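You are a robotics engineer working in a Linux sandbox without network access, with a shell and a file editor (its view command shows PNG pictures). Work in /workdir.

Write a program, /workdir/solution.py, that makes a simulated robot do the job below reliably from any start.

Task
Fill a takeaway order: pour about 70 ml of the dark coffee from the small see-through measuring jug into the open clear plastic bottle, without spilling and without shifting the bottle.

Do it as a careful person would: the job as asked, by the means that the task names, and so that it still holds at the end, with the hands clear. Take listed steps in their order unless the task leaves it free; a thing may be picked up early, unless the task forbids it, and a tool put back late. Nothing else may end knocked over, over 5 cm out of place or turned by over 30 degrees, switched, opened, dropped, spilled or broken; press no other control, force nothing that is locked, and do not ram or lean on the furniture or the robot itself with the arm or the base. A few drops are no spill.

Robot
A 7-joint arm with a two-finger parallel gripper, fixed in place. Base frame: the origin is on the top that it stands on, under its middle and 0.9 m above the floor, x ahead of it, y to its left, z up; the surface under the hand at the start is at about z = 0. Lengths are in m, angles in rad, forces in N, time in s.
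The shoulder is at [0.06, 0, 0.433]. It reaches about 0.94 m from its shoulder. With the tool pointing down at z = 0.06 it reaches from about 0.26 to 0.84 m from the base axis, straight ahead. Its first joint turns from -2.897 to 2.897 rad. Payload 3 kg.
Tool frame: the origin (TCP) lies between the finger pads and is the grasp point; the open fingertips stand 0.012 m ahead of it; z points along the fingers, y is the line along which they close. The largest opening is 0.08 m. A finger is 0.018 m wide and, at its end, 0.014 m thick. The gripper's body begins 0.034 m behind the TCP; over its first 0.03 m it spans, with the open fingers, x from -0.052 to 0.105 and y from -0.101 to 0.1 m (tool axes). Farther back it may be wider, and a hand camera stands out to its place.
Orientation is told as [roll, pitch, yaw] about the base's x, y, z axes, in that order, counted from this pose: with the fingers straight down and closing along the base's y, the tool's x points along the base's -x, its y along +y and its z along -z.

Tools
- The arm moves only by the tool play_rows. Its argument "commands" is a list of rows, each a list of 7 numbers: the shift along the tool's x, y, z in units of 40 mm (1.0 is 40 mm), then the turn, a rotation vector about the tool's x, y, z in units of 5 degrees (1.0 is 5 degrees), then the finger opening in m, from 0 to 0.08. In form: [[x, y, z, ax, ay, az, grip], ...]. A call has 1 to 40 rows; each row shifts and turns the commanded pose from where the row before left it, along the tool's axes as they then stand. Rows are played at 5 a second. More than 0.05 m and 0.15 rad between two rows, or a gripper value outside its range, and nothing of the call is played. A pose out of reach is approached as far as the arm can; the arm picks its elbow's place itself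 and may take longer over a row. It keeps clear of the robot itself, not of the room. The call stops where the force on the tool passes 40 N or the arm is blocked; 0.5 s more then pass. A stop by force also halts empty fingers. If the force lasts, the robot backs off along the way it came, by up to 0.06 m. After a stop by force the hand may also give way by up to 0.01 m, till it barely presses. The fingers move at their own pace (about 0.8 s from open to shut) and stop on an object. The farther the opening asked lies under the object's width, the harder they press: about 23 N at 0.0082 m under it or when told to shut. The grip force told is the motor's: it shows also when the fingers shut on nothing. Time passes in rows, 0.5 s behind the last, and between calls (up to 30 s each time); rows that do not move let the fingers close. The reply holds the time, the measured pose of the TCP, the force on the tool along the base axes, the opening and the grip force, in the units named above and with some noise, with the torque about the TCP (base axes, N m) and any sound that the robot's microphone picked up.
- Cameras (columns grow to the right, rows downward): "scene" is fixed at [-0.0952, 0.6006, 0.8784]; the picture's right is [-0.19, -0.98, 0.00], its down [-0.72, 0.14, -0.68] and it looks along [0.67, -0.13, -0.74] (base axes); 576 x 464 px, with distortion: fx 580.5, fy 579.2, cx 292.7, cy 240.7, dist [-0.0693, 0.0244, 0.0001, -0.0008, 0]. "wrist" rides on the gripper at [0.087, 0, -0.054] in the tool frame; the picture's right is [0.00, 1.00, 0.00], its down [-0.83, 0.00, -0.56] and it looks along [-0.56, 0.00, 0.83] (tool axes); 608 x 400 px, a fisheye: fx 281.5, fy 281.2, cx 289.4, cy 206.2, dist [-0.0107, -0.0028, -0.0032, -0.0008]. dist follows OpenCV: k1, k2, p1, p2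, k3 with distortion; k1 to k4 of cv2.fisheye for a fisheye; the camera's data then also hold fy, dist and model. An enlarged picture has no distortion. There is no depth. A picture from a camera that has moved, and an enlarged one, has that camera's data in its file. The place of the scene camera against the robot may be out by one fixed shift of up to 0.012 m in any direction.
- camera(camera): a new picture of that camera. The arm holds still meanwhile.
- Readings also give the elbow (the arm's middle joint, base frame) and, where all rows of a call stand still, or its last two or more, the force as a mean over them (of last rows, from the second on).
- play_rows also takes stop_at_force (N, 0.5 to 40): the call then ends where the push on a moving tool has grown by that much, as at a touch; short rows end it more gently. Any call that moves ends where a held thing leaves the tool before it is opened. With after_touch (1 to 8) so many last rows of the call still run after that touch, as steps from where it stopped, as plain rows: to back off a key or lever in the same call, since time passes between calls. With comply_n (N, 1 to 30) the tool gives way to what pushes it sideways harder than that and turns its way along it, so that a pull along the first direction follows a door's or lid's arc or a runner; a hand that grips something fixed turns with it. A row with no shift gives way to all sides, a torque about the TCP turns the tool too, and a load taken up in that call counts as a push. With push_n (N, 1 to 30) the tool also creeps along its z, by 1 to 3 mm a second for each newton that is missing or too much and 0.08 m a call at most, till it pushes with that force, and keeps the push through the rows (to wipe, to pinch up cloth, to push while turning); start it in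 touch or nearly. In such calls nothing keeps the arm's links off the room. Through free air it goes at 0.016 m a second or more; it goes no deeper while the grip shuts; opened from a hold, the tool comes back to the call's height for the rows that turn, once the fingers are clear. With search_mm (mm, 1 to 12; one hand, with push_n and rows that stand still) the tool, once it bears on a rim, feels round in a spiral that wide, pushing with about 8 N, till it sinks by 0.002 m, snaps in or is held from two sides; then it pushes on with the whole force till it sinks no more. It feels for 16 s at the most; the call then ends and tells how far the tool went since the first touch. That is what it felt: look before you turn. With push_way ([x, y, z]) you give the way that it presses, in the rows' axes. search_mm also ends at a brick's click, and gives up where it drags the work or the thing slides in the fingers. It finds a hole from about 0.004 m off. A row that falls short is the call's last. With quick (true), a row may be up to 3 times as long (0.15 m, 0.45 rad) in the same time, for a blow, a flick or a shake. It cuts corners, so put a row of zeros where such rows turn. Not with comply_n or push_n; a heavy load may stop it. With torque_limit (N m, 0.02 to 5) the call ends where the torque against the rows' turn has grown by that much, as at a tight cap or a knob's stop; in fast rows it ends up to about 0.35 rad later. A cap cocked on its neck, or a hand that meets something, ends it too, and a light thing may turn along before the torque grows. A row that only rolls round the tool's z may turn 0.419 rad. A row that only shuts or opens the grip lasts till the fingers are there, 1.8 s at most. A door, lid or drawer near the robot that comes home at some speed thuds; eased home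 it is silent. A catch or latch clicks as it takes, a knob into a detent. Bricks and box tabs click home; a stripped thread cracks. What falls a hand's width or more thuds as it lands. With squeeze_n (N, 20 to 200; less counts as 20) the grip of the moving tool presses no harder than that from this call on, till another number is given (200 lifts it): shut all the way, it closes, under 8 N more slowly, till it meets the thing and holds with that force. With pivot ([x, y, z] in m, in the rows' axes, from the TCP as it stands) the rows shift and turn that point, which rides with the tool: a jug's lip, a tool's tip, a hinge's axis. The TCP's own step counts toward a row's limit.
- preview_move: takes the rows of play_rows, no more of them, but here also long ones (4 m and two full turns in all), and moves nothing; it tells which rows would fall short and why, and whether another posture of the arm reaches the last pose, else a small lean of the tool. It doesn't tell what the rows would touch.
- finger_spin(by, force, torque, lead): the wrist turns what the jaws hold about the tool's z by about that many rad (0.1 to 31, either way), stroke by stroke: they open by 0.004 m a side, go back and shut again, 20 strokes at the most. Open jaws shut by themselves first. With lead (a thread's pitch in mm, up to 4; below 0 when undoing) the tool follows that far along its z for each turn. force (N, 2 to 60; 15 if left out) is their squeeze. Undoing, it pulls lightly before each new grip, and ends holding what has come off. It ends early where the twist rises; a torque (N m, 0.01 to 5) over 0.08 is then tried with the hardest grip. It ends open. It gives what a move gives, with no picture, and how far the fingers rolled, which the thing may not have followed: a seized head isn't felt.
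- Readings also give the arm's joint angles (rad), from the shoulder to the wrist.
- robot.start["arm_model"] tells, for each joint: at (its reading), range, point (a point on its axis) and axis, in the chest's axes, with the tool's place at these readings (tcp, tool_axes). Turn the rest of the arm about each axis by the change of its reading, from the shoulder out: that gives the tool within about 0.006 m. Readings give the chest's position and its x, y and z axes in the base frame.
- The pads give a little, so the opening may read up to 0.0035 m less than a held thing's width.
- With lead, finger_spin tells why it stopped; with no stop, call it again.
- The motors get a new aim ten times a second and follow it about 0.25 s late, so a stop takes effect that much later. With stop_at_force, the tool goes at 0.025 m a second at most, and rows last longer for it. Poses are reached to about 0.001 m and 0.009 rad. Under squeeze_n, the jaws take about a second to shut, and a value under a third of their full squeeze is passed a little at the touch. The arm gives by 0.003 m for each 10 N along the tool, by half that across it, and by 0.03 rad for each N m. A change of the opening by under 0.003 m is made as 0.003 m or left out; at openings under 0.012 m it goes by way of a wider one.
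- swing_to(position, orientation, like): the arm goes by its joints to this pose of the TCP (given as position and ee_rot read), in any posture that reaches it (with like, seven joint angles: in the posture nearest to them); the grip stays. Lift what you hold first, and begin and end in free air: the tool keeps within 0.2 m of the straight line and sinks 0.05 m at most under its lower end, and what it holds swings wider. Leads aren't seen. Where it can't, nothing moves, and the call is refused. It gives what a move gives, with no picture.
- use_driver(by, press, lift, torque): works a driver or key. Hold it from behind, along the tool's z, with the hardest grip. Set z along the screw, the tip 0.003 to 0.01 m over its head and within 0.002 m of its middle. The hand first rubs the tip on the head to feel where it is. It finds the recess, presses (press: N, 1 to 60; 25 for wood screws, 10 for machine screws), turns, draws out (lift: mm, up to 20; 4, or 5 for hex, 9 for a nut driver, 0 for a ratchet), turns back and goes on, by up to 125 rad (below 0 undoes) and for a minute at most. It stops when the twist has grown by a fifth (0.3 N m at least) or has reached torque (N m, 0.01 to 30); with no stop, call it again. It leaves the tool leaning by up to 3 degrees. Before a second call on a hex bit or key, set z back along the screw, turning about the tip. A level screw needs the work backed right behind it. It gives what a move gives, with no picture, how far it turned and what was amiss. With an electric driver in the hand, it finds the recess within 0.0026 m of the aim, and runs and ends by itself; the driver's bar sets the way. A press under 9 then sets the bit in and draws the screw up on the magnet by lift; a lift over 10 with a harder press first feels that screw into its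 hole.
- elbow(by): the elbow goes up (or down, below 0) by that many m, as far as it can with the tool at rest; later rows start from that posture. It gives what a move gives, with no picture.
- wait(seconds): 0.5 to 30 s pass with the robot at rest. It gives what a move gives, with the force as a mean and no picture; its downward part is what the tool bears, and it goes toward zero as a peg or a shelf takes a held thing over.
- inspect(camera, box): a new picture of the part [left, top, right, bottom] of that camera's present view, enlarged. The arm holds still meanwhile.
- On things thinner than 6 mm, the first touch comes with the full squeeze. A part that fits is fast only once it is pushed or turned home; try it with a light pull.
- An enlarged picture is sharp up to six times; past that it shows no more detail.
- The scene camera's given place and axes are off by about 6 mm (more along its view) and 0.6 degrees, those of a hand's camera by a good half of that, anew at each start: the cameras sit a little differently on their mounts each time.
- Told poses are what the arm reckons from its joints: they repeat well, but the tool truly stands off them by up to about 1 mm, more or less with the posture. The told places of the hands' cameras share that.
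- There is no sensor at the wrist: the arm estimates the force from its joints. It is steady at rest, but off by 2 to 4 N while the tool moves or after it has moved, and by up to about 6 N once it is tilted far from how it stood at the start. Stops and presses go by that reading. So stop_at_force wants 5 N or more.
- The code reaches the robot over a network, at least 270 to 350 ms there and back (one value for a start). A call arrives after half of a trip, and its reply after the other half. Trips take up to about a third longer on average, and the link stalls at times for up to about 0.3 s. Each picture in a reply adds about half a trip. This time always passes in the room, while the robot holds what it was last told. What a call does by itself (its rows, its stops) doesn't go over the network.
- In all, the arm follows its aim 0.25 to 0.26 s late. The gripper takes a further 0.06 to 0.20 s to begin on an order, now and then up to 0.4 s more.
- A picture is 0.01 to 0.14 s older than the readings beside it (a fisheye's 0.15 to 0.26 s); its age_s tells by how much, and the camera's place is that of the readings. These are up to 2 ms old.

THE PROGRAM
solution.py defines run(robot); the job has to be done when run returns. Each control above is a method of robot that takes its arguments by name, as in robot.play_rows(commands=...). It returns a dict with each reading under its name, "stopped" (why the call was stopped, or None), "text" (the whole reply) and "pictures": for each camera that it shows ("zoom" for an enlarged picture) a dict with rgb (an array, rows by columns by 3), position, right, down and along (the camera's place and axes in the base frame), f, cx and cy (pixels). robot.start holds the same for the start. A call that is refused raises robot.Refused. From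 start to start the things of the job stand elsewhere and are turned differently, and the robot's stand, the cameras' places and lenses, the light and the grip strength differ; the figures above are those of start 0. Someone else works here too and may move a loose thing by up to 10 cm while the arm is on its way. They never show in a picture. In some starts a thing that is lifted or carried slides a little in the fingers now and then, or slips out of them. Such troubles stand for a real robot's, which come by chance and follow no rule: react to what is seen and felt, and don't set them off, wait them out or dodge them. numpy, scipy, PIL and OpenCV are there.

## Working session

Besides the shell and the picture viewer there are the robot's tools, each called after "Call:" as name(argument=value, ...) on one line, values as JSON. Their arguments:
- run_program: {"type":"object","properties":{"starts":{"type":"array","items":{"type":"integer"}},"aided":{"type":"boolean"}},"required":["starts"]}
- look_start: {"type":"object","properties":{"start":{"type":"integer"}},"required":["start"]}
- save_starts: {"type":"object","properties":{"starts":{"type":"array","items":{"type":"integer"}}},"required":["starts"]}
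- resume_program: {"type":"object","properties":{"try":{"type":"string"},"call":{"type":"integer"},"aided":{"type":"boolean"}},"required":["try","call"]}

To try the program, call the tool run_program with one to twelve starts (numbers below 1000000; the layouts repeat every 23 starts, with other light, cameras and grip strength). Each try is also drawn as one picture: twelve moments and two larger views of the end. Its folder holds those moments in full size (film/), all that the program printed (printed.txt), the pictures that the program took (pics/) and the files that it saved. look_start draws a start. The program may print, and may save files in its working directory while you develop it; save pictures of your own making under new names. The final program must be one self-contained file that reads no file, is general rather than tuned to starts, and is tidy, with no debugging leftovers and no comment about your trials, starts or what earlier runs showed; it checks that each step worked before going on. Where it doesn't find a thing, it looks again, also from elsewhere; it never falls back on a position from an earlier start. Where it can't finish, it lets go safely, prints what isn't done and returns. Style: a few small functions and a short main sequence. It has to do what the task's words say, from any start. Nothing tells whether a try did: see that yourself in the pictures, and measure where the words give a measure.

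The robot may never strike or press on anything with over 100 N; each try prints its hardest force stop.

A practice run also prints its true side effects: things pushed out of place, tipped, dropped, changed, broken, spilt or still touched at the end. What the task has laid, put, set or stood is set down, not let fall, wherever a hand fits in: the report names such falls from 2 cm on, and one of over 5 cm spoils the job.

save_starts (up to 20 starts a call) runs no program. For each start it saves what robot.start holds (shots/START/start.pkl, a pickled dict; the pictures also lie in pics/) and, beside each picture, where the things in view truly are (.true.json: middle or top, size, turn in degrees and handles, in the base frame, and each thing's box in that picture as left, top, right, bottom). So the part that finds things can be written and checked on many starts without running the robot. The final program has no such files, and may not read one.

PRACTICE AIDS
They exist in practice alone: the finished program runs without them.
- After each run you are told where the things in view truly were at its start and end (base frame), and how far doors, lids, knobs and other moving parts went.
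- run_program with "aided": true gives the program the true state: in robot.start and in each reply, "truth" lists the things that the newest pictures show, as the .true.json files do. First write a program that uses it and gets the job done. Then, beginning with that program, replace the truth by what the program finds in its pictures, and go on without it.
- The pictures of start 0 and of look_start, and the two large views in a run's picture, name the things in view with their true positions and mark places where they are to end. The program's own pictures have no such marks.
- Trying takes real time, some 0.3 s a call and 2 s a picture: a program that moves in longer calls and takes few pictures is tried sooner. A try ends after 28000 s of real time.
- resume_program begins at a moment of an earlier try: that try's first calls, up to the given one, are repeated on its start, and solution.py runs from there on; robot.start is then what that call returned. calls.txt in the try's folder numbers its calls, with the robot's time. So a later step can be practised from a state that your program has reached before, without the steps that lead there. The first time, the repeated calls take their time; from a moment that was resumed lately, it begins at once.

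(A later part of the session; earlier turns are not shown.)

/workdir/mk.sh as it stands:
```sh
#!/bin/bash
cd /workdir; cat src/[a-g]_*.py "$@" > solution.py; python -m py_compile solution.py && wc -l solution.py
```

```bash
cd /workdir && cat src/c_*.py src/d_*.py
```

```text
# ---------------------------------------------------------------- what stands around

CELL = .01
MAST = np.array([-.17, .16])         # the upright of the robot's own stand


def sort_pixels(view, counter_colour):
    """Marks each pixel as bare counter or floor, wall, or some solid thing; and as reddish."""
    colour = np.log(view.blurred(1.5) + 3) - counter_colour
    grey, yellow, red = colour.mean(2), colour[..., 1] - colour[..., 2], colour[..., 0] - colour[..., 1]
    busy = cv2.blur(np.hypot(cv2.Sobel(grey, -1, 1, 0), cv2.Sobel(grey, -1, 0, 1)) / 8, (5, 5)) > .03
    wall = (yellow > .3) & (red > .04) & (red < .27)
    patch, _ = ndi.label(~busy & (grey > -.9) & (yellow <= .3))
    size = np.bincount(patch.ravel())
    wide_and_light = (size > 3000) & (np.bincount(patch.ravel(), grey.ravel()) > -.3 * size)
    bare = ndi.binary_dilation(wide_and_light[patch] & (patch > 0), iterations=3) & ~wall
    return np.dstack([bare, wall, ~bare & ~wall, red > .27]).astype(np.float32)


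def vote(view, scene, cells, counter_colour):
    """The marks that a view gives each cell. Jug and bottle count as bare, and hide what is behind them."""
    marks = sort_pixels(view, counter_colour)
    depth = np.where(np.isnan(view.image[..., 0]), 0, 9).astype(np.float32)
    jug = np.r_[circle(.042, 0), circle(.052, .125), circle(.013, .021) + PINCH, circle(.013, -.069) + PINCH]
    bottle = np.r_[circle(.036, 0), circle(.036, .12), circle(.026, .17)]
    for points in (apply(scene.jug, jug), bottle + scene.bottle):
        hull = cv2.fillConvexPoly(np.zeros_like(depth), cv2.convexHull(view.pixels(points).astype(np.int32)), 1) > 0
        marks[hull], depth[hull] = (1, 0, 0, 0), np.minimum(depth[hull], norm(points - view.place, axis=1).max() + .03)
    pixels = view.pixels(cells)
    return np.where(view.sample(pixels, depth) > norm(cells - view.place, axis=-1)[..., None], view.sample(pixels, marks), 0)


def behind_wall(places, wallness):
    """The places beyond the straight line that best parts wall from counter."""
    lines = []
    for direction in outward(np.arange(360) * DEG):
        sums, depth = np.histogram(places @ direction, np.arange(-2, 2, .004), weights=wallness)
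        beyond = np.cumsum(sums[::-1])[::-1]
        lines.append((beyond.max(), depth[beyond.argmax()], direction))
    weight, depth, direction = max(lines, key=lambda line: line[0])
    return (places @ direction > depth) & (weight > 50)


class Room:
    """Distances to the furniture. Space is carved free where the views show bare counter or wall behind it."""

    def __init__(self, scene, views):
        centres = scene.jug[:3, 3], scene.bottle
        near = np.concatenate([circle(radius, 0) + centre for centre in centres for radius in (.08, .11)])
        colour = np.nanmedian(np.concatenate([view.sample(view.pixels(near)) for view in views]), 0)
        self.corner = np.mean(centres, 0) - [.6, .6, 0]
        cells = self.corner + CELL * np.moveaxis(np.mgrid[:120, :120, :46], 0, -1)
        votes = sum(vote(view, scene, cells, np.log(np.exp(colour) - 9)) for view in views)
        bare, wall, solid, red = np.moveaxis(votes, -1, 0)
        seen = bare + wall + solid
        solid = ndi.maximum_filter1d((solid > .7 * seen) & (seen > 1.5), 3, axis=2)
        height = np.cumprod(solid | (seen <= 1.5), axis=2)[..., :41].sum(2) * solid[..., 0]
        glass_lids = (((red > seen - .7) & (seen > 3.5)) * np.arange(1, 47)).max(2)
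        nearest_seen = ndi.distance_transform_edt(seen[..., 0] <= 1.5, return_indices=True)[1]
        self.height = ndi.grey_closing(np.maximum(height[tuple(nearest_seen)], ndi.maximum_filter(glass_lids, 3)), 5)
        self.height[behind_wall(cells[:, :, 0], ((wall - bare) / np.maximum(seen, 1))[..., 0])] = 90
        self.distance = CELL * (ndi.distance_transform_edt(np.arange(90) >= self.height[..., None]) - .5)

    def gap(self, points):
        cells = np.moveaxis((points - self.corner) / CELL, -1, 0)
        return np.minimum(ndi.map_coordinates(self.distance, cells, order=1, mode="nearest"),
                          norm(points[..., :2] - MAST, axis=-1) - .04)


def bottle_gap(points, bottle):
    side, z = norm((points - bottle)[..., :2], axis=-1), points[..., 2]
    return np.min([np.hypot(np.maximum(side - radius, 0), np.maximum(z - top, 0))
                   for radius, top in ((.03, .125), (.02, BOTTLE_HEIGHT))], 0)


# ---------------------------------------------------------------- planning

# Spheres (x, y, z, radius) that cover the hand, in the tool's frame, and the jug, in its own;
# and those (back from the wrist, along the wrist's axis, radius) that cover the forearm.
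HAND = np.array([[0, y, -.064, .034] for y in (-.072, -.025, .025, .072)] + [
    [0, 0, -.01, .025], [-.028, 0, -.085, .026], [.087, 0, -.056, .026], [.06, 0, -.1, .02],
    [0, 0, -.13, .06], [0, 0, -.2, .055], [0, 0, -.26, .05]])
JUG = np.array([[0, 0, .03, .04], [0, 0, .09, .046]])
FOREARM = np.array([[0, 0, .062], [0, .07, .064], [.07, .087, .045], [.13, .075, .045], [.19, .035, .06], [.26, 0, .068], [.35, 0, .08]])
ARM_RADII = np.r_[HAND[:, 3], FOREARM[:, 2]]

HOPELESS, LEAST_MARGIN, AMPLE_MARGIN = -.015, .002, .035
HOVER = .015                         # height at which the hold is checked after lifting and before setting down


class Chain:
    """The arm's kinematics, for many postures at once."""

    def __init__(self, start):
        model, chest = start["arm_model"], np.array(start["chest position"])
        self.rest, self.range = np.array(model["at"]), np.array(model["range"]).T
        self.points, self.axes = model["point"] + chest, np.array(model["axis"])
        self.tool = frame(model["tcp"] + chest, Rotation.from_matrix(np.transpose(model["tool_axes"])).as_matrix())

    def place(self, joints):
        """The tool's pose, and each joint's point and axis."""
        T, points, axes = np.tile(np.eye(4), (len(joints), 1, 1)), [], []
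        for angle, point, axis in zip((joints - self.rest).T, self.points, self.axes):
            points.append(T[:, :3, :3] @ point + T[:, :3, 3])
            axes.append(T[:, :3, :3] @ axis)
            R = turn(np.outer(angle, axis))
            T = T @ frame(point - R @ point, R)
        return T @ self.tool, np.stack(points, 1), np.stack(axes, 1)

    def follow(self, joints, goal, rounds=2):
        """The posture nearby that puts the tool at the goal."""
        for _ in range(rounds):
            T, points, axes = self.place(joints)
            miss = np.hstack([(goal - T)[:, :3, 3], rotvec((goal @ inv(T))[:, :3, :3])])
            J = np.dstack([np.cross(axes, T[:, None, :3, 3] - points), axes])
            step = J @ np.linalg.solve(J.swapaxes(1, 2) @ J + 1e-4 * np.eye(6), miss[..., None])
            joints = np.clip(joints + step[..., 0].clip(-.3, .3), *self.range)
        return joints

    def spheres(self, joints, hold):
        """The tool's pose, and the centres of the hand's, the forearm's and the held jug's spheres."""
        T, points, axes = self.place(joints)
        forearm = points[:, 5:6] - FOREARM[:, :1] * axes[:, 4:5] + FOREARM[:, 1:2] * axes[:, 5:6]
        return T, np.hstack([apply(T, HAND[:, :3]), forearm]), apply(T @ inv(hold), JUG[:, :3])

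    def clear_of_sight(self, joints, hold, camera, bottle):
        """How far arm and jug keep from the camera's line of sight to the bottle's neck."""
        neck = bottle + NECK.mean(0)
        way = (camera - neck) / norm(camera - neck)
        centres = np.hstack(self.spheres(joints, hold)[1:]) - neck
        aside = centres - np.maximum(centres @ way, 0)[..., None] * way
        return (norm(aside, axis=-1) - np.r_[ARM_RADII, JUG[:, 3]]).min(1)


def perched(angle):
    """The posture, folded and high, in which the hand looks outward over the counter."""
    return np.array([angle, -.28, 0, 2.19, 0, 1.23, 0])


def handle_grip(side, lean):
    """Tool keys in the jug's frame: in line on the handle's bend or, from far enough aside, on its upright."""
    return np.where(abs(side[:, None]) < 20 * DEG, keys(*PINCH, 0, -lean), keys(*UPRIGHT, side, -lean.clip(35 * DEG)))


def rim_grip(place, facing, lean):
    """Tool keys in the jug's frame, on the rim to either side (place -1 to 1) between spout and handle."""
    angle = (35 * np.sign(place) + 110 * place) * DEG
    on_rim = keys(*jug_wall(angle, JUG_HEIGHT).T, angle + np.sign(facing) * np.pi / 2, -lean)
    return on_rim - keys(*.013 * pose(on_rim)[:, :3, 2].T, 0, 0)


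def through_loop(grip):
    return grip[..., 2] == UPRIGHT[2]


def way_in(jug, grip, rise):
    """Tool keys high over the grip, just before it, and on it. The handle's loop is entered level, so as not to hook it."""
    on = jug + grip
    on[..., :3] = (pose(jug) @ pose(grip))[..., :3, 3]
    before = on.copy()
    before[..., :3] += np.where(through_loop(grip)[..., None], -.03 * outward(on[..., 3]), .04 * pose(on)[..., :3, 2])
    return np.array([before + keys(0, 0, rise, 0, 0), before, on])


def lip_of(jug, lift=0):
    return jug + keys(LIP[0] * np.cos(jug[..., 3]), LIP[0] * np.sin(jug[..., 3]), LIP[2] + lift, 0, 0)


def pouring(bottle, yaw, tilt):
    """Key of the lip on its way to the bottle's mouth: the more tilt, the nearer and lower."""
    stages = np.array([0, 45, 60, 70]) * DEG
    short, over = np.interp(tilt, stages, [.06, .012, .007, .005]), np.interp(tilt, stages, [.05, .03, .012, .008])
    return keys(bottle[0] - short * np.cos(yaw), bottle[1] - short * np.sin(yaw), BOTTLE_HEIGHT + over, yaw, tilt)


def brim_tilt(ml):
    """The tilt at which so much coffee stands at the lip."""
    tilts = np.arange(85, 45, -1) * DEG
    ups = keys(-np.sin(tilts), 0, np.cos(tilts))
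    return np.interp(ml, ML_PER_POINT * ((INSIDE - LIP) @ ups.T < 0).sum(0), tilts)


@dataclass
class Plan:
    score: float
    margin: float            # the least room on the way
    origin: np.ndarray       # key of the jug
    grip: np.ndarray         # key of the tool in the jug's frame
    rise: float
    posture: np.ndarray      # joints at the start of the way in
    carry: np.ndarray        # keys of the lip, from just over the counter to the bottle or to the goal
    goal: np.ndarray         # key of the jug where it is to be stood; None for pouring


class Planner:
    """Breeds thousands of grips, postures and ways, and keeps the best."""

    def __init__(self, chain, camera):
        self.chain, self.camera, self.winners = chain, camera, np.zeros((0, 26))

    def brief(self, room, scene, home, keep):
        self.room, self.bottle, self.steepest = room, scene.bottle, brim_tilt(keep) + 6 * DEG
        self.rest, self.stands = perched(bearing(scene.jug[:3, 3])), (scene.jug[:2, 3], home[:2])

    def margin(self, joints, floor=0, goal=None, hold=np.eye(4), slack=None):
        """How clear postures are of things, joint limits and full stretch, if they reach the goal."""
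        T, arm, jug = self.chain.spheres(joints, hold)
        gaps = np.min([self.room.gap(arm), bottle_gap(arm, self.bottle), arm[..., 2] - floor], 0)
        bends = np.c_[joints - self.chain.range[0], self.chain.range[1] - joints, joints[:, 3] - .55, 2.6 - joints[:, 5]]
        margins = [gaps - ARM_RADII, .12 * bends - .005]
        if goal is not None:
            margins.append(.06 - 20 * abs(T - goal)[:, :3].max(2))
        if slack is not None:
            away = np.min([norm(jug[..., :2] - stand, axis=-1) for stand in self.stands], 0)
            trust = np.maximum(.03 - .5 * away, .005)       # the jug fits where it has stood
            margins.append(np.minimum(self.room.gap(jug), bottle_gap(jug, self.bottle) + slack) - JUG[:, 3] + trust)
        return np.hstack(margins).min(1)

    def racing(self, margin):
        """The plans still worth following. The others lose a little at each step, so the sooner out, the worse."""
        margin[margin <= HOPELESS] -= .0002
        return np.flatnonzero(margin > HOPELESS)

    def swing(self, joints, margin):
        """Lower the margins to those of going by the joints between these postures and the perch."""
        for posture in np.linspace(joints, self.rest, 14)[:-2]:
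            if len(i := self.racing(margin)):
                margin[i] = self.margin(posture[i], floor=BOTTLE_HEIGHT).clip(HOPELESS, margin[i])

    def rehearse(self, joints, margin, path, hold=None, slack=None):
        """Take the postures along keys of the tool, or with a hold, of the jug's lip, and lower the margins."""
        for key in path:
            if len(i := self.racing(margin)):
                offset = DOWN if hold is None else hold[i]
                goal = pose(key[i]) @ (offset if hold is None else frame(-LIP) @ offset)
                before, joints[i] = joints[i], self.chain.follow(joints[i], goal)
                smooth = .07 - .15 * abs(joints[i] - before).max(1)
                margin[i] = np.minimum(smooth, self.margin(joints[i], 0, goal, offset, slack)).clip(HOPELESS, margin[i])

    def has_room(self, joints, hold, stops):
        """Whether the jug's lip can go through these keys, from this posture and with the jug held so."""
        margin, path = np.array([AMPLE_MARGIN]), between(stops, [6] * len(stops))
        self.rehearse(np.array([joints]), margin, path[:, None], hold[None], slack=1)
        return margin[0] > -.008

    def rate(self, genes, here, goal, roam):
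        """The fields of a plan for each row of genes, which are numbers between 0 and 1."""
        def gene(low=0, high=1, unused=iter(genes.T)):
            return low + (high - low) * next(unused)

        origin = here + roam * keys(*(gene() * (self.bottle - here[:3])[:2, None] + [gene(-.07, .07), gene(-.07, .07)]),
                                    0, gene(-np.pi, np.pi), 0)
        by_rim = (gene() > .4) & (goal is not None)         # only for moving the jug, where its handle is hard to reach
        grip = np.where(by_rim[:, None], rim_grip(gene(-1, 1), gene(-1, 1), gene(-.03, .4)),
                        handle_grip(gene(-.9, .9), gene(-.05, 1.25).clip(0)))
        rise, swivel = gene(.08, .22), gene(-1.4, 1.4)
        way, hold = way_in(origin, grip, rise), pose(grip) @ DOWN
        seeds = keys(self.rest[0] - swivel, .3, swivel, 1.6, gene(-2.8, 2.8), 1.23, gene(-3.6, 2))
        posture = self.chain.follow(seeds, pose(way[0]) @ DOWN, 20)
        joints, margin = posture.copy(), np.full(len(genes), AMPLE_MARGIN)
        self.swing(posture, margin)
        self.rehearse(joints, margin, between(way, [6, 2]))

        yaw, lift = origin[:, 3] + gene(-4, 4), .02 + .18 * gene() ** 3
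        if goal is None:
            last = pouring(self.bottle, yaw, gene(0, 35 * DEG))
            across = keys(*pouring(self.bottle, yaw, 0).T[:2], LIP[2] + lift + .08 * gene() ** 3, yaw, gene() * last[:, 4])
        else:
            stood = keys(*goal[:3], yaw + wrap(goal[3] - yaw), 0)
            across, last = lip_of(stood, lift), lip_of(stood, HOVER)
        detour = gene()[:, None] * keys(gene(-.15, .15), gene(-.15, .15), .1 * gene() ** 3, gene(-.8, .8), .35 * gene() ** 2)
        middle = (lip_of(origin, lift) + across) / 2 + detour
        carry = np.array([lip_of(origin, HOVER), lip_of(origin, lift), middle, across, last])
        self.rehearse(joints, margin, between(carry, [4, 14, 14, 6]), hold, slack=0)

        cost = .001 * (abs(posture - self.rest).max(1) + abs(joints - posture).max(1) + norm(detour, axis=1))
        cost += .12 * (carry[1:4, :, 2].mean(0) - carry[0, :, 2]) + .004 * carry[2:4, :, 4].sum(0)
        cost += .01 * norm((origin - here)[:, :2], axis=1) + by_rim * (.004 + .01 * abs(grip[:, 4] + .12)) + .008 * through_loop(grip)
        if goal is None:
            sight = self.chain.clear_of_sight(joints, hold, self.camera, self.bottle)
            cost += .015 * grip[:, 3] ** 2 + .015 * (grip[:, 4] + 38 * DEG) ** 2 + .1 * (.03 - sight.clip(-.04, .03))
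            tilts = np.linspace(last[:, 4], self.steepest, 14)
            self.rehearse(joints, margin, pouring(self.bottle, yaw, tilts), hold, slack=1)
        else:
            self.rehearse(joints, margin, between(way_in(stood, grip, rise)[::-1], [2, 6]))
            self.swing(joints, margin)
        score = np.interp(margin, [-.1, HOPELESS, 0, .015, .035], [-1, -.1, -.01, .015, .023]) - cost.clip(0, .05)
        return score, margin, origin, grip, rise, posture, carry.swapaxes(0, 1), [None] * len(genes) if goal is None else stood

    def best(self, here, goal=None, roam=0):
        """The best plan to take the jug here (if it may roam: anywhere near) and to pour, or to stand it at the goal."""
        genes = np.r_[self.winners, RANDOM.random((8000, 26))]
        for spread in (1, .6, .4, .25, .15, .1, .06, .03, .02):
            fields = self.rate(genes, here, goal, roam)
            order = np.argsort(-fields[0])[:int(400 * spread)]
            children = RANDOM.choice(genes[order], 1200)
            children += spread * RANDOM.normal(size=children.shape) * (RANDOM.random(children.shape) < .3)
            genes = np.r_[genes[order], 1 - abs(children % 2 - 1)]
        self.winners = np.r_[self.winners, genes[:10]]
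        return Plan(*(field[order[0]] for field in fields))

    def towards_pouring(self, here):
        """The best plan to pour at once; if that is cramped, one to stand the jug where pouring is easier."""
        plan = self.best(here)
        if plan.score < .006:
            later = self.best(here, roam=1)
            if later.score > plan.score + .005:
                first = self.best(here, later.origin)
                if first.score > plan.score:
                    return first
        return plan
```

```bash
cd /workdir && cat src/e_*.py src/f_*.py src/g_*.py; cat x_log.py x_guard.py
```

```text
# ---------------------------------------------------------------- moving

ROW = np.array([.028, .028, .028, .08, .05])     # a key's mean change in one row, at full pace
OPEN, AJAR = .08, .024                           # finger openings; the second fits inside the handle's loop


class Arm:
    """The robot's controls, with its latest readings."""

    def __init__(self, robot):
        self.robot, self.reply, self.opening, self.has_held = robot, robot.start, OPEN, False
        self.chain = Chain(robot.start)
        self.wrist_view = View(robot.start["pictures"]["wrist"], self.tool)
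        self.scene_view = View(robot.start["pictures"]["scene"])

    @property
    def tool(self):
        return frame(self.reply["position"], Rotation.from_euler("xyz", self.reply["ee_rot"]).as_matrix() @ LEVEL)

    @property
    def holding(self):
        return self.opening == 0 and .002 < self.reply["grip_width"] < .016

    def call(self, control, **arguments):
        try:
            self.reply = control(**arguments)
        except self.robot.Refused as refusal:
            raise Trouble(f"a move was refused: {refusal}")
        if self.reply["stopped"]:
            raise Trouble(f"a move was stopped: {self.reply['stopped']}")

    def swing(self, joints, pieces=1):
        """Go to a posture by the joints; the more pieces, the straighter."""
        postures = np.linspace(self.reply["joint angles"], joints, pieces + 1)[1:]
        for posture, T in zip(postures, self.chain.place(postures)[0]):
            angles = Rotation.from_matrix(T[:3, :3] @ LEVEL).as_euler("xyz")
            self.call(self.robot.swing_to, position=T[:3, 3].tolist(), orientation=angles.tolist(), like=posture.tolist())

    def rows(self, path):
        steps = inv(np.r_[[self.tool], path[:-1]]) @ path
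        return np.c_[steps[:, :3, 3] / .04, rotvec(steps[:, :3, :3]) / (5 * DEG), [self.opening] * len(path)].tolist()

    def move(self, stops, offset=DOWN, pace=1, **options):
        """Ease through keys, of which the first is about where the tool, pose(key) @ offset, is now."""
        length = np.r_[0, np.cumsum(norm(np.diff(stops, axis=0) / ROW, axis=1))]
        off = inv(pose(stops[0]) @ offset) @ self.tool
        shift, twist = off[:3, 3], rotvec(off[:3, :3])
        count = 3 + int(length[-1] / pace + norm(shift) / .01 + norm(twist) / .04)
        done = (1 - np.cos(np.linspace(0, np.pi, count + 1)[1:, None])) / 2
        path = pose(np.hstack([np.interp(done * length[-1], length, column) for column in np.transpose(stops)]))
        path = path @ offset @ frame((1 - done) * shift, turn((1 - done) * twist))
        rows = self.rows(path)
        for first in range(0, count, 40):
            self.call(self.robot.play_rows, commands=rows[first:first + 40], **options)
        if apart(self.tool, path[-1], .006, .035):
            raise Trouble("the arm fell short of its goal")

    def shift(self, by, pace=1):
        self.move([np.zeros(5), keys(*by, 0, 0)], self.tool, pace)

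    def can_follow(self, path):
        return "would fall short" not in self.robot.preview_move(commands=self.rows(path))["text"]

    def fingers(self, opening):
        if opening != self.opening:
            self.opening = opening
            self.call(self.robot.play_rows, commands=[[0, 0, 0, 0, 0, 0, opening]] * 3)
            self.has_held |= self.holding

    def look(self):
        return View(self.robot.camera(camera="wrist")["pictures"]["wrist"], self.tool)

    def zoom(self, centre, radius, camera="wrist"):
        view = self.scene_view
        if camera == "wrist":
            view = self.wrist_view
            centre = apply(view.tool @ inv(self.tool), centre[None])[0]
        pixel, half = view.pixels(centre), view.picture["f"] * radius / norm(centre - view.place)
        box = np.clip([pixel - half, pixel + half], 0, view.image.shape[1::-1]).astype(int)
        try:
            return View(self.robot.inspect(camera=camera, box=box.ravel().tolist())["pictures"]["zoom"], self.tool)
        except self.robot.Refused as refusal:
            raise Trouble(f"a close look was refused: {refusal}")


# ---------------------------------------------------------------- looking around

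STRIDE = 18 * DEG
CLEAR, SHARP = .4, .54               # edge strengths: the least of a part that is there, and one beyond doubt


def unhook(arm, angle):
    """Free an arm that lies round the far side of the mast: straighten it up and go over the top."""
    for posture in (arm.reply["joint angles"], perched(angle)):
        arm.swing(np.r_[posture[:3], .8, posture[4:]], 3)
    arm.swing(perched(angle), 3)


def sweep(arm):
    """Look from perch after perch, farther afield if need be; gives the views and both rough places."""
    camera = arm.scene_view
    watched = camera.place - camera.axes[2] * camera.place[2] / camera.axes[2, 2]
    angle = (bearing(watched) + bearing(arm.tool[:3, 3])) / 2
    views, all_cues, tried = [], [], set()
    for spread in (2, 2, 4):
        middle = round(angle / STRIDE)
        for step in sorted(set(range(middle - spread, middle + spread + 1)) - tried):
            tried.add(step)
            with suppress(Trouble):
                arm.swing(perched(step * STRIDE))
                arm.fingers(OPEN)
                views.append(arm.look())
                all_cues.append(cues(views[-1]))
        if views:
            places, likeness = likeliest(all_cues)
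            if min(likeness / [.65, .33]) > 1:
                angle = np.mean([bearing(place) for place in places])
                if round(angle / STRIDE) == middle:
                    break
    if not views:
        unhook(arm, min(angle, 80 * DEG))
        raise Trouble("the arm could not get to where it can look")
    if min(likeness / [.65, .33]) < .8:
        raise Trouble("jug and bottle are not both to be found")
    return views, places


class BottleWatch:
    """Checks with the fixed camera, whenever the arm is not in its way, that the bottle stays where it was."""

    def __init__(self, arm, bottle, angle):
        self.arm, self.bottle, self.strength = arm, bottle, 0
        for posture in map(perched, angle + STRIDE * np.array([0, -1, 1, -2, 2, -3])):
            if self.in_sight(posture):
                with suppress(Trouble):
                    arm.swing(posture)
                    self.mark, self.strength = self.sight(bottle, (.03, .015, .006, .002))
                    break

    def in_sight(self, joints, hold=np.eye(4)):
        return self.arm.chain.clear_of_sight(np.array([joints]), hold, self.arm.scene_view.place, self.bottle) > .015

    def sight(self, place, reaches):
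        view = self.arm.zoom(self.bottle + NECK.mean(0), .07, "scene")
        seen, strengths = refit(Scene(np.eye(4), place, np.zeros(6)), [(view, "neck")], reaches, bottle=.03)
        return seen.bottle, strengths[0]

    def check(self, hold):
        if self.strength > CLEAR and self.in_sight(self.arm.reply["joint angles"], hold):
            place, strength = self.sight(self.mark, (.003, .002))
            if strength < .55 * self.strength or norm(place - self.mark) > .003:
                raise Trouble("the bottle is not where it was")


def survey(arm):
    """Find and measure jug, coffee and bottle; gives them, the wide views and a watch on the bottle."""
    views, places = sweep(arm)
    middle = np.mean([bearing(place) for place in places])
    watch = BottleWatch(arm, places[1], middle)
    arm.swing(perched(middle))
    zooms = [[arm.zoom(place + .09 * UP, .1)] for place in places]
    for place, enlarged in zip(places, zooms):
        angle, reach = bearing(place), np.clip(norm(place - SHOULDER) - .1, .5, .66)
        over = pose([*(SHOULDER + reach * outward(angle) + .5 * UP), angle, -28 * DEG]) @ DOWN
        arm.swing(arm.chain.follow(np.array([[angle, 0, 0, 2.1, 0, .6, -np.pi]]), over, 10)[0])
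        views.append(arm.look())
        enlarged.append(arm.zoom(place + .09 * UP, .1))
    arm.swing(perched(bearing(places[0])))
    scene, strengths = measure(*places, *zooms)
    if min(strengths[[0, 2, 4, 5]]) < CLEAR:
        raise Trouble("jug and bottle are not both clear to see")
    return scene, views, watch


# ---------------------------------------------------------------- handling the jug

ORDER, NEAR_ENOUGH = 70, 6           # ml
UNSEEN_TILTED, UNSEEN_RUNNING = 3, 11        # ml that hug the wall below the coffee's outline
IN_HAND = .02, .01, .004, .001       # reaches of a fit to the held jug


def key_of(jug, near_yaw=0):
    return np.r_[jug[:2, 3], 0, near_yaw + wrap(np.arctan2(jug[1, 0], jug[0, 0]) - near_yaw), 0]


def still_standing(scene, view, parts=("rim", "handle", "coffee"), jug=(.004, .004, 0, 0, 0, .08), **options):
    """The scene with the jug's place on the counter brought up to date; it must be near where it was."""
    scene, strengths = refit(scene, [(view, part) for part in parts], (.008, .002, .001), jug=jug, level=.002, **options)
    if strengths[0] < CLEAR:
        raise Trouble("the jug is not where it was")
    return scene


def take(arm, scene, plan):
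    """Close the fingers on the jug, looking again on the way in."""
    top, before, _ = way_in(plan.origin, plan.grip, plan.rise)
    above = before + keys(0, 0, .05, 0, 0)
    for leg in ([top, above], [above, before]):
        arm.move(leg)
        scene = still_standing(scene, arm.look())
    arm.move([before, way_in(key_of(scene.jug, plan.origin[3]), plan.grip, plan.rise)[2]], pace=.4)
    arm.fingers(0)
    if not arm.holding:
        raise Trouble("the jug is not between the fingers")
    pinch = pose([*plan.grip[:4], 0])
    scene.jug[:2, 3] += (arm.tool - scene.jug @ pinch)[:2, 3]
    roll = .04 if plan.grip[3] else 0       # the jug's wall and the handle's upright slope
    return still_standing(scene, arm.look(), ("rim", "coffee"), (.003, 0, 0, roll, 0, .05), mount=.2, about=pinch)


def withdraw(arm, place, plan):
    """Open the fingers, back off the jug and go up: by the way in if that is near, or else straight."""
    def on_way_in():
        return norm((before[:3] - arm.tool[:3, 3]).clip([-1, -1, 0])) < .02

    top, before, on = way_in(place, plan.grip, plan.rise)
    arm.fingers(AJAR)
    if not on_way_in():
        if through_loop(plan.grip):         # a jug that has sunk in the fingers would stay hooked on
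            arm.shift(np.clip(on[2] - arm.tool[2, 3], -.03, 0) * UP, pace=.3)
        arm.shift((arm.tool @ inv(pose(on) @ DOWN))[:3, :3] @ (before - on)[:3], pace=.5)
    if on_way_in():
        arm.move([np.r_[top[:2], arm.tool[2, 3], top[3:]], top])
    else:
        arm.shift(max(.33 - arm.tool[2, 3], 0) * UP)
    arm.swing(perched(bearing(arm.tool[:3, 3])), 3)


def find_slipped(scene, sights, tool):
    """The best fit of a jug that may have sunk, tipped and turned in the fingers."""
    fits, pinch = [], tool[:3, 3]
    for drop, tip, twist in qmc.scale(qmc.Halton(3, scramble=False).random(16), [0, 0, -.4], [.025, .55, .4]):
        R = turn(tip * scene.jug[:3, 1]) @ turn(twist * scene.jug[:3, 2])
        jug = frame(pinch - R @ pinch - drop * UP, R) @ scene.jug
        fits.append(refit(scene.with_jug(jug), sights, IN_HAND, (.01, .002, .01, .12, .12, .12), .003, about=inv(jug) @ tool))
    return max(fits, key=lambda fit: fit[1] @ [1, .2])


class HeldJug:
    """The jug in the hand. It is led by keys of its lip, and each look tells anew how it sits in the fingers."""

    def __init__(self, arm, planner, watch, scene, place):
        self.arm, self.planner, self.watch, self.scene = arm, planner, watch, scene
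        self.hold = self.first_hold = inv(scene.jug) @ arm.tool
        self.key, self.trail, self.seen = lip_of(place), [], True

    def move(self, *stops, pace=.5, **options):
        stops, self.key = [self.key, *stops], stops[-1]
        self.arm.move(stops, frame(-LIP) @ self.hold, pace, **options)

    def has_room(self, *stops):
        return self.planner.has_room(self.arm.reply["joint angles"], self.hold, [self.key, *stops])

    def look(self):
        """See how the jug sits in the fingers; gives how much it holds."""
        if not self.arm.holding:
            raise Trouble("the jug has left the fingers")
        view, tool = self.arm.look(), self.arm.tool
        expected, sights = self.scene.with_jug(tool @ inv(self.hold)), [(view, "rim"), (view, "coffee")]
        if self.key[4] < 50 * DEG:
            scene, (rim, _) = refit(expected, sights, IN_HAND, (.01, .0005, .01, .03, .12, .03), .008, about=self.hold)
            if rim < SHARP or apart(scene.jug, expected.jug, .007, 4 * DEG):
                slipped, (other, _) = find_slipped(expected, sights, tool)
                scene, rim = (slipped, other) if other > rim + .02 else (scene, rim)
        else:                               # running coffee is not level, and says nothing about the jug's pose
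            seen, (rim,) = refit(expected, sights[:1], IN_HAND[1:], (.002, .0005, .002, .01, .05, .01), about=self.hold)
            slid = apart(seen.jug @ frame(LIP), expected.jug @ frame(LIP), .002, 1.5 * DEG)
            scene, _ = refit(expected.with_jug(seen.jug) if slid else expected, sights[1:], IN_HAND, level=.008)
        self.seen = rim > (CLEAR + SHARP) / 2
        self.scene = scene if self.seen else expected
        self.hold = inv(self.scene.jug) @ tool
        if not self.seen or apart(self.hold, self.first_hold, .007, 8 * DEG):
            raise Trouble("the jug has slipped in the fingers")
        return self.scene.ml

    def carry(self, way):
        for key in way:
            if not self.has_room(key):
                raise Trouble("there is no room to go on, as the jug now sits in the fingers")
            self.trail.append(key)
            self.move(key)
            self.look()
            self.watch.check(self.hold)

    def step_back(self):
        self.trail.pop()
        self.move(self.trail[-1])
        self.look()

    def put_down(self):
        """Stand the jug on the counter: right here if it is low, or else farther back on its trail."""
        while self.arm.holding:
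            stand = lip_of(key_of(self.scene.jug, self.key[3]), 0 if self.seen else HOVER)
            if self.key[2] < LIP[2] + .04 and self.has_room(stand):
                self.key = lip_of(key_of(self.scene.jug, self.key[3]))
                with suppress(Trouble):
                    self.move(stand, stop_at_force=10)
                return
            if len(self.trail) < 2 or self.scene.jug[2, 3] < .01:
                return
            with suppress(Trouble):
                self.step_back()


def pour(jug, keep):
    """Tilt in small steps till keep ml are left in the jug; tilt back, measure, and top up if short."""
    def way_to(tilt):
        return pouring(jug.scene.bottle, jug.key[3], np.linspace(jug.key[4], tilt, 9)[1:])

    rest, steepest = jug.key[4], jug.planner.steepest
    if not jug.has_room(*way_to(steepest)):
        raise Trouble("there is no room to pour, as the jug now sits in the fingers")
    try:
        for _ in range(3):
            jug.move(*way_to(45 * DEG), pace=.7)
            if (left := jug.look() + UNSEEN_TILTED) < keep + NEAR_ENOUGH:
                return
            jug.watch.check(jug.hold)
            jug.move(*way_to(brim_tilt(left) + DEG), pace=.4)
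            while (excess := jug.look() + UNSEEN_RUNNING - keep) > 2 and jug.key[4] < steepest:
                jug.move(*way_to(jug.key[4] + np.clip(excess / 20, .7, 1.3) * DEG), pace=.15)
    finally:
        jug.move(*way_to(rest), pace=.7)


def check_reach(arm, plan, bottle, steepest):
    lips = between(plan.carry, [2, 7, 7, 3])
    if plan.goal is None:
        lips = np.r_[lips, pouring(bottle, lips[-1, 3], np.linspace(lips[-1, 4], steepest, 9)[1:])]
    path = np.r_[pose(way_in(plan.origin, plan.grip, plan.rise)), pose(lips) @ frame(-LIP) @ pose(plan.grip)]
    if not arm.can_follow(path @ DOWN):
        raise Trouble("the planned way is out of reach")


def carry_out(arm, planner, watch, scene, plan, keep):
    """Take the jug and pour or move it. Whatever goes wrong, it is stood down again and the hand goes clear."""
    place = plan.origin
    arm.fingers(AJAR)
    arm.swing(plan.posture, 3)
    try:
        check_reach(arm, plan, scene.bottle, planner.steepest)
        scene = take(arm, scene, plan)
        place = key_of(scene.jug, place[3])
        jug = HeldJug(arm, planner, watch, scene, place)
        try:
            jug.carry([lip_of(place, HOVER), *plan.carry[1:]])
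            if plan.goal is None:
                pour(jug, keep)
                while len(jug.trail) > 1:
                    jug.step_back()
            else:
                place = plan.goal
        finally:
            jug.put_down()
    finally:
        withdraw(arm, place, plan)


# ---------------------------------------------------------------- the job

def same_place(a, b):
    return norm((a - b)[:2]) < .025 and abs(wrap(a[3] - b[3])) < 15 * DEG


def run(robot):
    arm = Arm(robot)
    planner = Planner(arm.chain, arm.scene_view.place)
    keep = home = None
    undone = "the coffee is not poured"
    for _ in range(12):
        try:
            scene, views, watch = survey(arm)
            here = key_of(scene.jug)
            keep = scene.ml - ORDER if keep is None else keep
            home = home if arm.has_held else here
            poured = scene.ml - keep < NEAR_ENOUGH + 3
            if poured and same_place(here, home):
                print(f"Poured about {ORDER + keep - scene.ml:.0f} ml; the jug is back in its place.")
                return
            undone = "the jug is not back in its place" if poured else f"{scene.ml - keep:.0f} ml are not poured"
            planner.brief(Room(scene, views), scene, home, keep)
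            plan = planner.best(here, home) if poured else planner.towards_pouring(here)
            if plan.margin < LEAST_MARGIN:
                raise Trouble("there is no safe way to handle the jug")
            carry_out(arm, planner, watch, scene, plan, keep)
        except (Trouble, ValueError) as trouble:
            print(f"Looking again, since {trouble}.")
    print(f"Not done: {undone}.")


# ======== experiment logging
import pickle
LOG=[]; np.set_printoptions(precision=2,suppress=True,linewidth=200)
class Spy:
    def __init__(s,robot): s._r=robot; s.truth={}; s.n=0; s.t=0
    def __getattr__(s,name):
        a=getattr(s._r,name)
        if name in('start','Refused'): return a
        def f(**k):
            r=a(**k); s.n+=1; s.t=r.get('time_s',s.t)
            for t in r.get('truth') or []: s.truth[t['name']]=t
            LOG.append(('call',name,{k:v for k,v in r.items() if k!='pictures'}))
            return r
        return f
_refit=refit
def refit(scene,sights,reaches,*a,**k):
    out,q=_refit(scene,sights,reaches,*a,**k); LOG.append(('fit',[p for _,p in sights],dict(out.__dict__),q,out.ml,sights[0][0].tool)); refit.q=q
    return out,q
_carry_out=carry_out
def carry_out(arm,planner,watch,scene,plan,keep):
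    LOG.append(('plan',dict(plan.__dict__))); print('t%.0f'%arm.robot.t,'pour' if plan.goal is None else 'move','rim'*int(plan.grip[0]>-.05),(plan.grip[3:]/DEG).round(),'s%.0f m%.0f'%(1000*plan.score,1000*plan.margin),'ml %.0f'%scene.ml)
    _carry_out(arm,planner,watch,scene,plan,keep)
_find_slipped=find_slipped
def find_slipped(scene,sights,tool):
    n=len(LOG); out,q=_find_slipped(scene,sights,tool); del LOG[n:]; LOG.append(('fit',['rim','coffee'],dict(out.__dict__),q,out.ml,tool)); return out,q
_look=HeldJug.look
def look(self):
    try: return _look(self)
    finally: LOG.append(('held',self.key.copy(),self.hold.copy(),self.scene.ml,self.arm.robot.t))
HeldJug.look=look
_has_room=Planner.has_room
def has_room(self,joints,hold,stops):
    margin, path = np.array([AMPLE_MARGIN]), between(stops, [6] * len(stops))
    self.rehearse(np.array([joints]), margin, path[:, None], hold[None], slack=1); LOG.append(('way',margin[0]))
    return _has_room(self,joints,hold,stops)
Planner.has_room=has_room
_likeliest=likeliest
def likeliest(c):
    r=_likeliest(c); LOG.append(('like',*r)); return r
_Room=Room
def Room(scene,views):
    r=_Room(scene,views); LOG.append(('room',dict(scene.__dict__),r.corner,r.height)); return r
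_run=run
def run(robot):
    LOG.append(('start',{k:v for k,v in robot.start.items() if k!='pictures'}))
    try: _run(Spy(robot))
    finally: pickle.dump(LOG,open('log.pkl','wb'))
class Done(Exception): pass
_survey=survey
def survey(arm):
    survey.n=getattr(survey,'n',0)+1
    if survey.n>9: raise Done
    try: return _survey(arm)
    except Trouble as t:
        print(t,getattr(refit,'q',0))
        if arm.has_held: raise Done
        raise
_run2=run
def run(robot):
    try: _run2(robot)
    except Done: pass
```

```bash
cd /workdir && cp -r src src_v4 && sed -i 's/^UNSEEN_TILTED, UNSEEN_RUNNING = 3, 11 /UNSEEN_TILTED, UNSEEN_RUNNING = 5, 13 /' src/f_job.py && grep -n "UNSEEN_TILTED, " src/f_job.py && ./mk.sh x_log.py x_guard.py
```

```text
95:UNSEEN_TILTED, UNSEEN_RUNNING = 5, 13        # ml that hug the wall below the coffee's outline
1067 solution.py
```

Call:
run_program(starts=[230], aided=true)

```text
start 230: the program ran to its end; ended at 739 s after 382 calls; force stops 0; side effects: none; picture: runs/037_start230/film.png
truly, at the start (base frame, m): measuring jug middle [0.397, 0.777, 0.061], turned 177.0 degrees; takeaway bottle middle [0.515, 0.65, 0.084], turned -141.0 degrees; butter lump middle [0.547, 0.229, 0.31], turned -90.0 degrees; steel dish middle [0.552, 0.252, 0.3], turned -90.0 degrees; pastry brush middle [0.587, 0.293, 0.319], turned 12.0 degrees; waffle iron lid middle [0.361, 0.232, 0.227], turned to -0.0 degrees (shut 0.0, open 86.0); waffle iron middle [0.392, 0.232, 0.14], turned -90.0 degrees
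truly, at the end (base frame, m): measuring jug middle [0.4, 0.773, 0.061], turned -177.0 degrees; takeaway bottle middle [0.515, 0.65, 0.084], turned -141.0 degrees; waffle iron lid middle [0.361, 0.232, 0.227], turned to -0.0 degrees (shut 0.0, open 86.0); pastry brush middle [0.587, 0.293, 0.319], turned 12.0 degrees; butter lump middle [0.547, 0.229, 0.31], turned -90.0 degrees; steel dish middle [0.552, 0.252, 0.3], turned -90.0 degrees
truly, parts that move: waffle iron lid turns from 0 (shut) to 86 (open) degrees: -0 at the start, -0 to -0 on the way, -0 at the end; waffle heat dial turns from 0 (shut) to 210 (open) degrees: 0 at the start, 0 to 0 on the way, 0 at the end; blender speed dial turns from 0 (shut) to 120 (open) degrees: 0 at the start, 0 to 0 on the way, 0 at the end; frothing disc turns from 0 (shut) to 360 (open) degrees: 0 at the start, 0 to 0 on the way, 0 at the end; blender hood turns from 0 (shut) to 98 (open) degrees: -0 at the start, -0 to -0 on the way, -0 at the end; drive coupling turns from 0 (shut) to 360 (open) degrees: 0 at the start, 0 to 0 on the way, 0 at the end; pulse key slides from 0 (shut) to 2 (open) mm: -0 at the start, -0 to -0 on the way, -0 at the end
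t37 move  [ 37. -35.] s10 m32 ml 129
Looking again, since the jug is not where it was.
t124 move  [ 37. -35.] s11 m32 ml 129
Looking again, since the jug is not where it was.
t226 pour  [ 20. -51.] s6 m26 ml 129
Looking again, since the jug is not where it was.
t310 pour  [ 20. -48.] s6 m26 ml 129
Looking again, since the jug is not where it was.
t378 move  [ 47. -48.] s11 m32 ml 129
t493 pour  [  0. -63.] s18 m35 ml 130
t647 move rim [-234.  -23.] s12 m30 ml 61
Poured about 67 ml; the jug is back in its place.
```

```bash
cd /workdir && cat showlog.py v_n.py && OMP_NUM_THREADS=1 python showlog.py runs/037_start230 | head -150
```

```text
from lib import *
np.set_printoptions(precision=1,suppress=True,linewidth=200)
def show(d,calls=False,upto=1e9):
    L=pickle.load(open(d+'/log.pkl','rb')); n=0; truth={}; hold0=None; q=None; last=None
    for e in L:
        if e[0]=='call':
            n+=1; r=e[2]
            if n>upto: break
            for t in r.get('truth') or []: truth[t['name']]=t
            if 'position' in r: last=r
            if calls and hold0 is not None and 'position' in r: print('     #%d %s t%.1f p%s F%s w%.4f ff%.0f %s'%(n,e[1],r['time_s'],(np.array(r['position'])*1000).round(),np.array(r['force']),r['grip_width'],r['finger_force'],r['stopped'] or ''))
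        elif e[0]=='plan': hold0=pose(e[1]['grip'])@DOWN; print('\nPLAN',e[1]['grip'][3:]/DEG,'goal',e[1]['goal'],'lift %.2f'%(e[1]['carry'][1,2]-.121))
        elif e[0]=='way': print('     way m%.0f'%(1000*e[1]),end='')
        elif e[0]=='fit':
            q=np.r_[q[0],e[3]] if e[1]==['coffee'] else e[3]; sc=Scene(**e[2])
            if e[1]==['neck']: print('     neck q%.2f'%q[0],sc.bottle[:2]*1000,end='')
        elif e[0]=='held':
            E=inv(e[2])@hold0; j=truth.get('measuring jug',{})
            print('\n#%d t%.1f tilt %.1f/%.1f/%s ml %.1f q%.2f %.2f'%(n,e[4],e[1][4]/DEG,np.arccos(sc.jug[2,2].clip(-1,1))/DEG,j.get('tilt'),e[3],*np.r_[q,0][:2]),E[:3,3]*1000,rotvec(E[:3,:3])/DEG,'w%.1f'%(last['grip_width']*1000),'dJ',((apply(sc.jug,np.array([[-.016,0,.061]]))[0]-j['centre'])*1000).round() if j else '',end='')
if __name__=='__main__': show(sys.argv[1],len(sys.argv)>2,int(sys.argv[2]) if len(sys.argv)>2 else 1e9)
from lib import *
d=sys.argv[1]; ns=[int(a) for a in sys.argv[2:]]; ims=[];lab=[]
for o in all_views(d):
    if o['n'] in ns:
        v=vw(o); im=draw(v,o.get('scene'),parts=('neck',) if o.get('parts')==['neck'] else ('rim','handle','coffee','neck'),k=(1.25 if len(ns)<=4 else 1) if v.fisheye else 500/v.image.shape[0]); ims.append(im); lab.append('#%d ml%.0f %s'%(o['n'],o.get('ml',0),np.round(o.get('q',0),2)))
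mont(ims,'viz/a.png',2 if len(ims)<=4 else 3 if len(ims)<=12 else 4,scale=1 if len(ims)<=4 else .85 if len(ims)<=12 else .66,labels=lab)
     neck q0.66 [512.1 648.7]
PLAN [ 37.1 -35. ] goal [0.4 0.7 0.  0.3 0. ] lift 0.02
     neck q0.66 [512.1 648.7]
PLAN [ 37.1 -35. ] goal [0.4 0.7 0.  0.3 0. ] lift 0.02
     neck q0.66 [512.1 648.8]
PLAN [ 20.1 -50.9] goal None lift 0.02
     neck q0.66 [512.1 648.7]
PLAN [ 20.3 -48.4] goal None lift 0.02
     neck q0.66 [512.1 648.7]
PLAN [ 46.6 -48.2] goal [0.4 0.7 0.  0.3 0. ] lift 0.02
     way m34
#194 t425.2 tilt 0.0/0.8/1 ml 127.5 q0.68 0.72 [ 0.  -0.1 -0.3] [-1.3 -0.7 -1.6] w9.7 dJ [ 0. -1.  0.]     neck q0.63 [512.1 648.7]     way m35
#197 t428.1 tilt 0.0/0.5/0 ml 127.3 q0.68 0.72 [-0.1 -0.1 -0.3] [-1.3 -0.5 -1.7] w9.7 dJ [ 1. -2.  1.]     neck q0.64 [512.1 648.7]     way m35
#200 t431.6 tilt 0.0/0.3/1 ml 127.7 q0.69 0.71 [ 0.5 -0.2 -0.5] [-1.1 -0.6 -1.4] w9.7 dJ [ 0. -1.  1.]     neck q0.64 [512.1 648.7]     way m35
#203 t435.2 tilt 0.0/0.1/1 ml 126.4 q0.70 0.71 [ 0.1 -0.4 -0.3] [-1.1 -0.6 -1.5] w9.7 dJ [ 1. -2.  0.]     neck q0.64 [512.1 648.7]     way m35
#206 t438.0 tilt 0.0/0.4/0 ml 126.5 q0.69 0.70 [ 0.1 -0.3  0.1] [-1.3 -0.4 -1.2] w9.7 dJ [ 1. -1.  1.]     neck q0.64 [512.1 648.7]     way m35     neck q0.66 [512.1 648.7]
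PLAN [  0.  -62.6] goal None lift 0.02
     way m35
#252 t524.0 tilt 0.0/0.5/0 ml 129.8 q0.66 0.57 [-0.9  0.  -2.6] [ 0.1 -0.3  0.6] w9.7 dJ [-1. -2.  0.]     neck q0.66 [512.1 648.7]     way m35
#255 t526.9 tilt 0.0/1.1/0 ml 134.0 q0.65 0.57 [ 0.9  0.  -3.6] [-0.  -1.5  0.7] w9.7 dJ [-2. -2.  1.]     neck q0.65 [512.1 648.7]     way m35
#258 t530.7 tilt 0.0/1.2/1 ml 127.8 q0.66 0.57 [-1.4  0.1 -1.7] [-0.1 -0.1  0.8] w9.7 dJ [-0. -1. -0.]     neck q0.65 [512.1 648.7]     way m35
#261 t534.6 tilt 0.0/0.9/1 ml 129.3 q0.65 0.56 [ 0.5  0.2 -3.4] [ 0.3 -1.1  0.6] w9.7 dJ [-2. -2.  0.]     neck q0.65 [512.1 648.7]     way m35
#264 t538.7 tilt 5.7/5.0/5 ml 128.7 q0.66 0.56 [-0.7  0.2 -2.6] [ 0.3 -0.5  0.7] w9.7 dJ [-1. -2. -0.]     neck q0.63 [512.1 648.7]     way m35
#267 t545.6 tilt 45.0/46.0/45 ml 121.4 q0.61 0.79 [ 0.3  0.3 -2.6] [ 0.4 -1.4  0.4] w9.7 dJ [-1. -1.  1.]
#269 t551.1 tilt 63.3/63.1/62 ml 102.3 q0.61 0.73 [ 0.3  0.3 -2.6] [ 0.4 -1.4  0.4] w9.7 dJ [-0. -1.  2.]
#271 t553.8 tilt 64.6/64.7/64 ml 104.5 q0.61 0.77 [ 0.3  0.3 -2.6] [ 0.4 -1.4  0.4] w9.7 dJ [-0. -1.  2.]
#273 t556.5 tilt 65.9/66.1/65 ml 104.0 q0.61 0.79 [ 0.3  0.3 -2.6] [ 0.4 -1.4  0.4] w9.7 dJ [-0. -1.  2.]
#275 t559.2 tilt 67.2/67.1/66 ml 100.0 q0.60 0.68 [ 0.3  0.3 -2.6] [ 0.4 -1.4  0.4] w9.7 dJ [-1. -1.  2.]
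#277 t561.9 tilt 68.5/68.6/67 ml 93.0 q0.60 0.74 [ 0.3  0.3 -2.6] [ 0.4 -1.4  0.4] w9.7 dJ [ 0. -1.  2.]
#279 t564.6 tilt 69.8/69.5/68 ml 80.2 q0.59 0.74 [ 0.3  0.3 -2.6] [ 0.4 -1.4  0.4] w9.7 dJ [-0. -1.  2.]
#281 t567.3 tilt 71.1/71.2/70 ml 68.8 q0.59 0.69 [ 0.3  0.3 -2.6] [ 0.4 -1.4  0.4] w9.7 dJ [-0. -1.  2.]
#283 t569.9 tilt 72.3/72.2/71 ml 60.8 q0.60 0.75 [ 0.3  0.3 -2.6] [ 0.4 -1.4  0.4] w9.4 dJ [ 0. -1.  2.]
#285 t572.2 tilt 73.0/71.8/72 ml 60.8 q0.59 0.89 [-0.9  0.4 -1.1] [-0.   0.1  0.2] w9.4 dJ [-0. -2.  1.]
#287 t574.7 tilt 73.8/73.3/74 ml 47.4 q0.59 0.68 [-0.9  0.4 -1.1] [-0.   0.1  0.2] w9.4 dJ [ 1. -2. -0.]
#289 t579.7 tilt 45.0/46.9/46 ml 56.5 q0.61 0.81 [ 0.9  0.5 -2.8] [-0.2 -1.4  0.6] w9.4 dJ [-1. -2.  2.]
#292 t588.7 tilt 0.0/0.6/1 ml 71.4 q0.62 0.56 [ 1.4  0.4 -4.7] [ 0.1 -2.   0.2] w9.4 dJ [-3. -1.  1.]
#294 t591.7 tilt 0.0/0.9/2 ml 66.6 q0.64 0.54 [ 0.4  0.5 -2.8] [-0.1 -1.2  0.3] w9.4 dJ [-1. -1.  1.]
#296 t594.9 tilt 0.0/0.2/1 ml 65.7 q0.66 0.56 [ 0.2  0.5 -3.5] [ 0.2 -1.1  0.1] w9.4 dJ [-2. -2.  1.]
#298 t597.1 tilt 0.0/0.3/1 ml 67.0 q0.66 0.55 [-0.2  0.5 -3.3] [ 0.3 -1.1  0.2] w9.4 dJ [-2. -1.  0.]     way m35     neck q0.69 [512.1 648.7]
PLAN [-233.5  -22.9] goal [ 0.4  0.8  0.  -0.   0. ] lift 0.02
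     way m35
#342 t677.5 tilt 0.0/1.6/1 ml 75.0 q0.55 0.60 [ 4.5 -1.1  1.9] [ 7.   1.1 -0.3] w4.6 dJ [-1.  2. -1.]     way m35
#344 t680.1 tilt 0.0/0.8/3 ml 72.0 q0.58 0.61 [ 4.3 -2.5  1.3] [ 6.8  0.9 -1.1] w4.6 dJ [-1.  1.  0.]     way m35
#346 t683.1 tilt 0.2/0.2/2 ml 71.5 q0.59 0.62 [ 3.9 -2.7  1. ] [ 6.7  1.  -1.2] w4.6 dJ [-1.  2. -0.]     way m31
#348 t686.2 tilt 0.0/0.3/2 ml 71.8 q0.58 0.63 [ 4.5 -2.9  0.5] [ 6.9  1.  -1.2] w4.6 dJ [-1.  1.  0.]     way m32
#350 t688.4 tilt 0.0/0.2/2 ml 70.8 q0.58 0.63 [ 4.4 -2.9  0.8] [ 6.9  0.9 -1.2] w4.6 dJ [-1.  1.  0.]     way m27     neck q0.68 [512.1 648.7]
```

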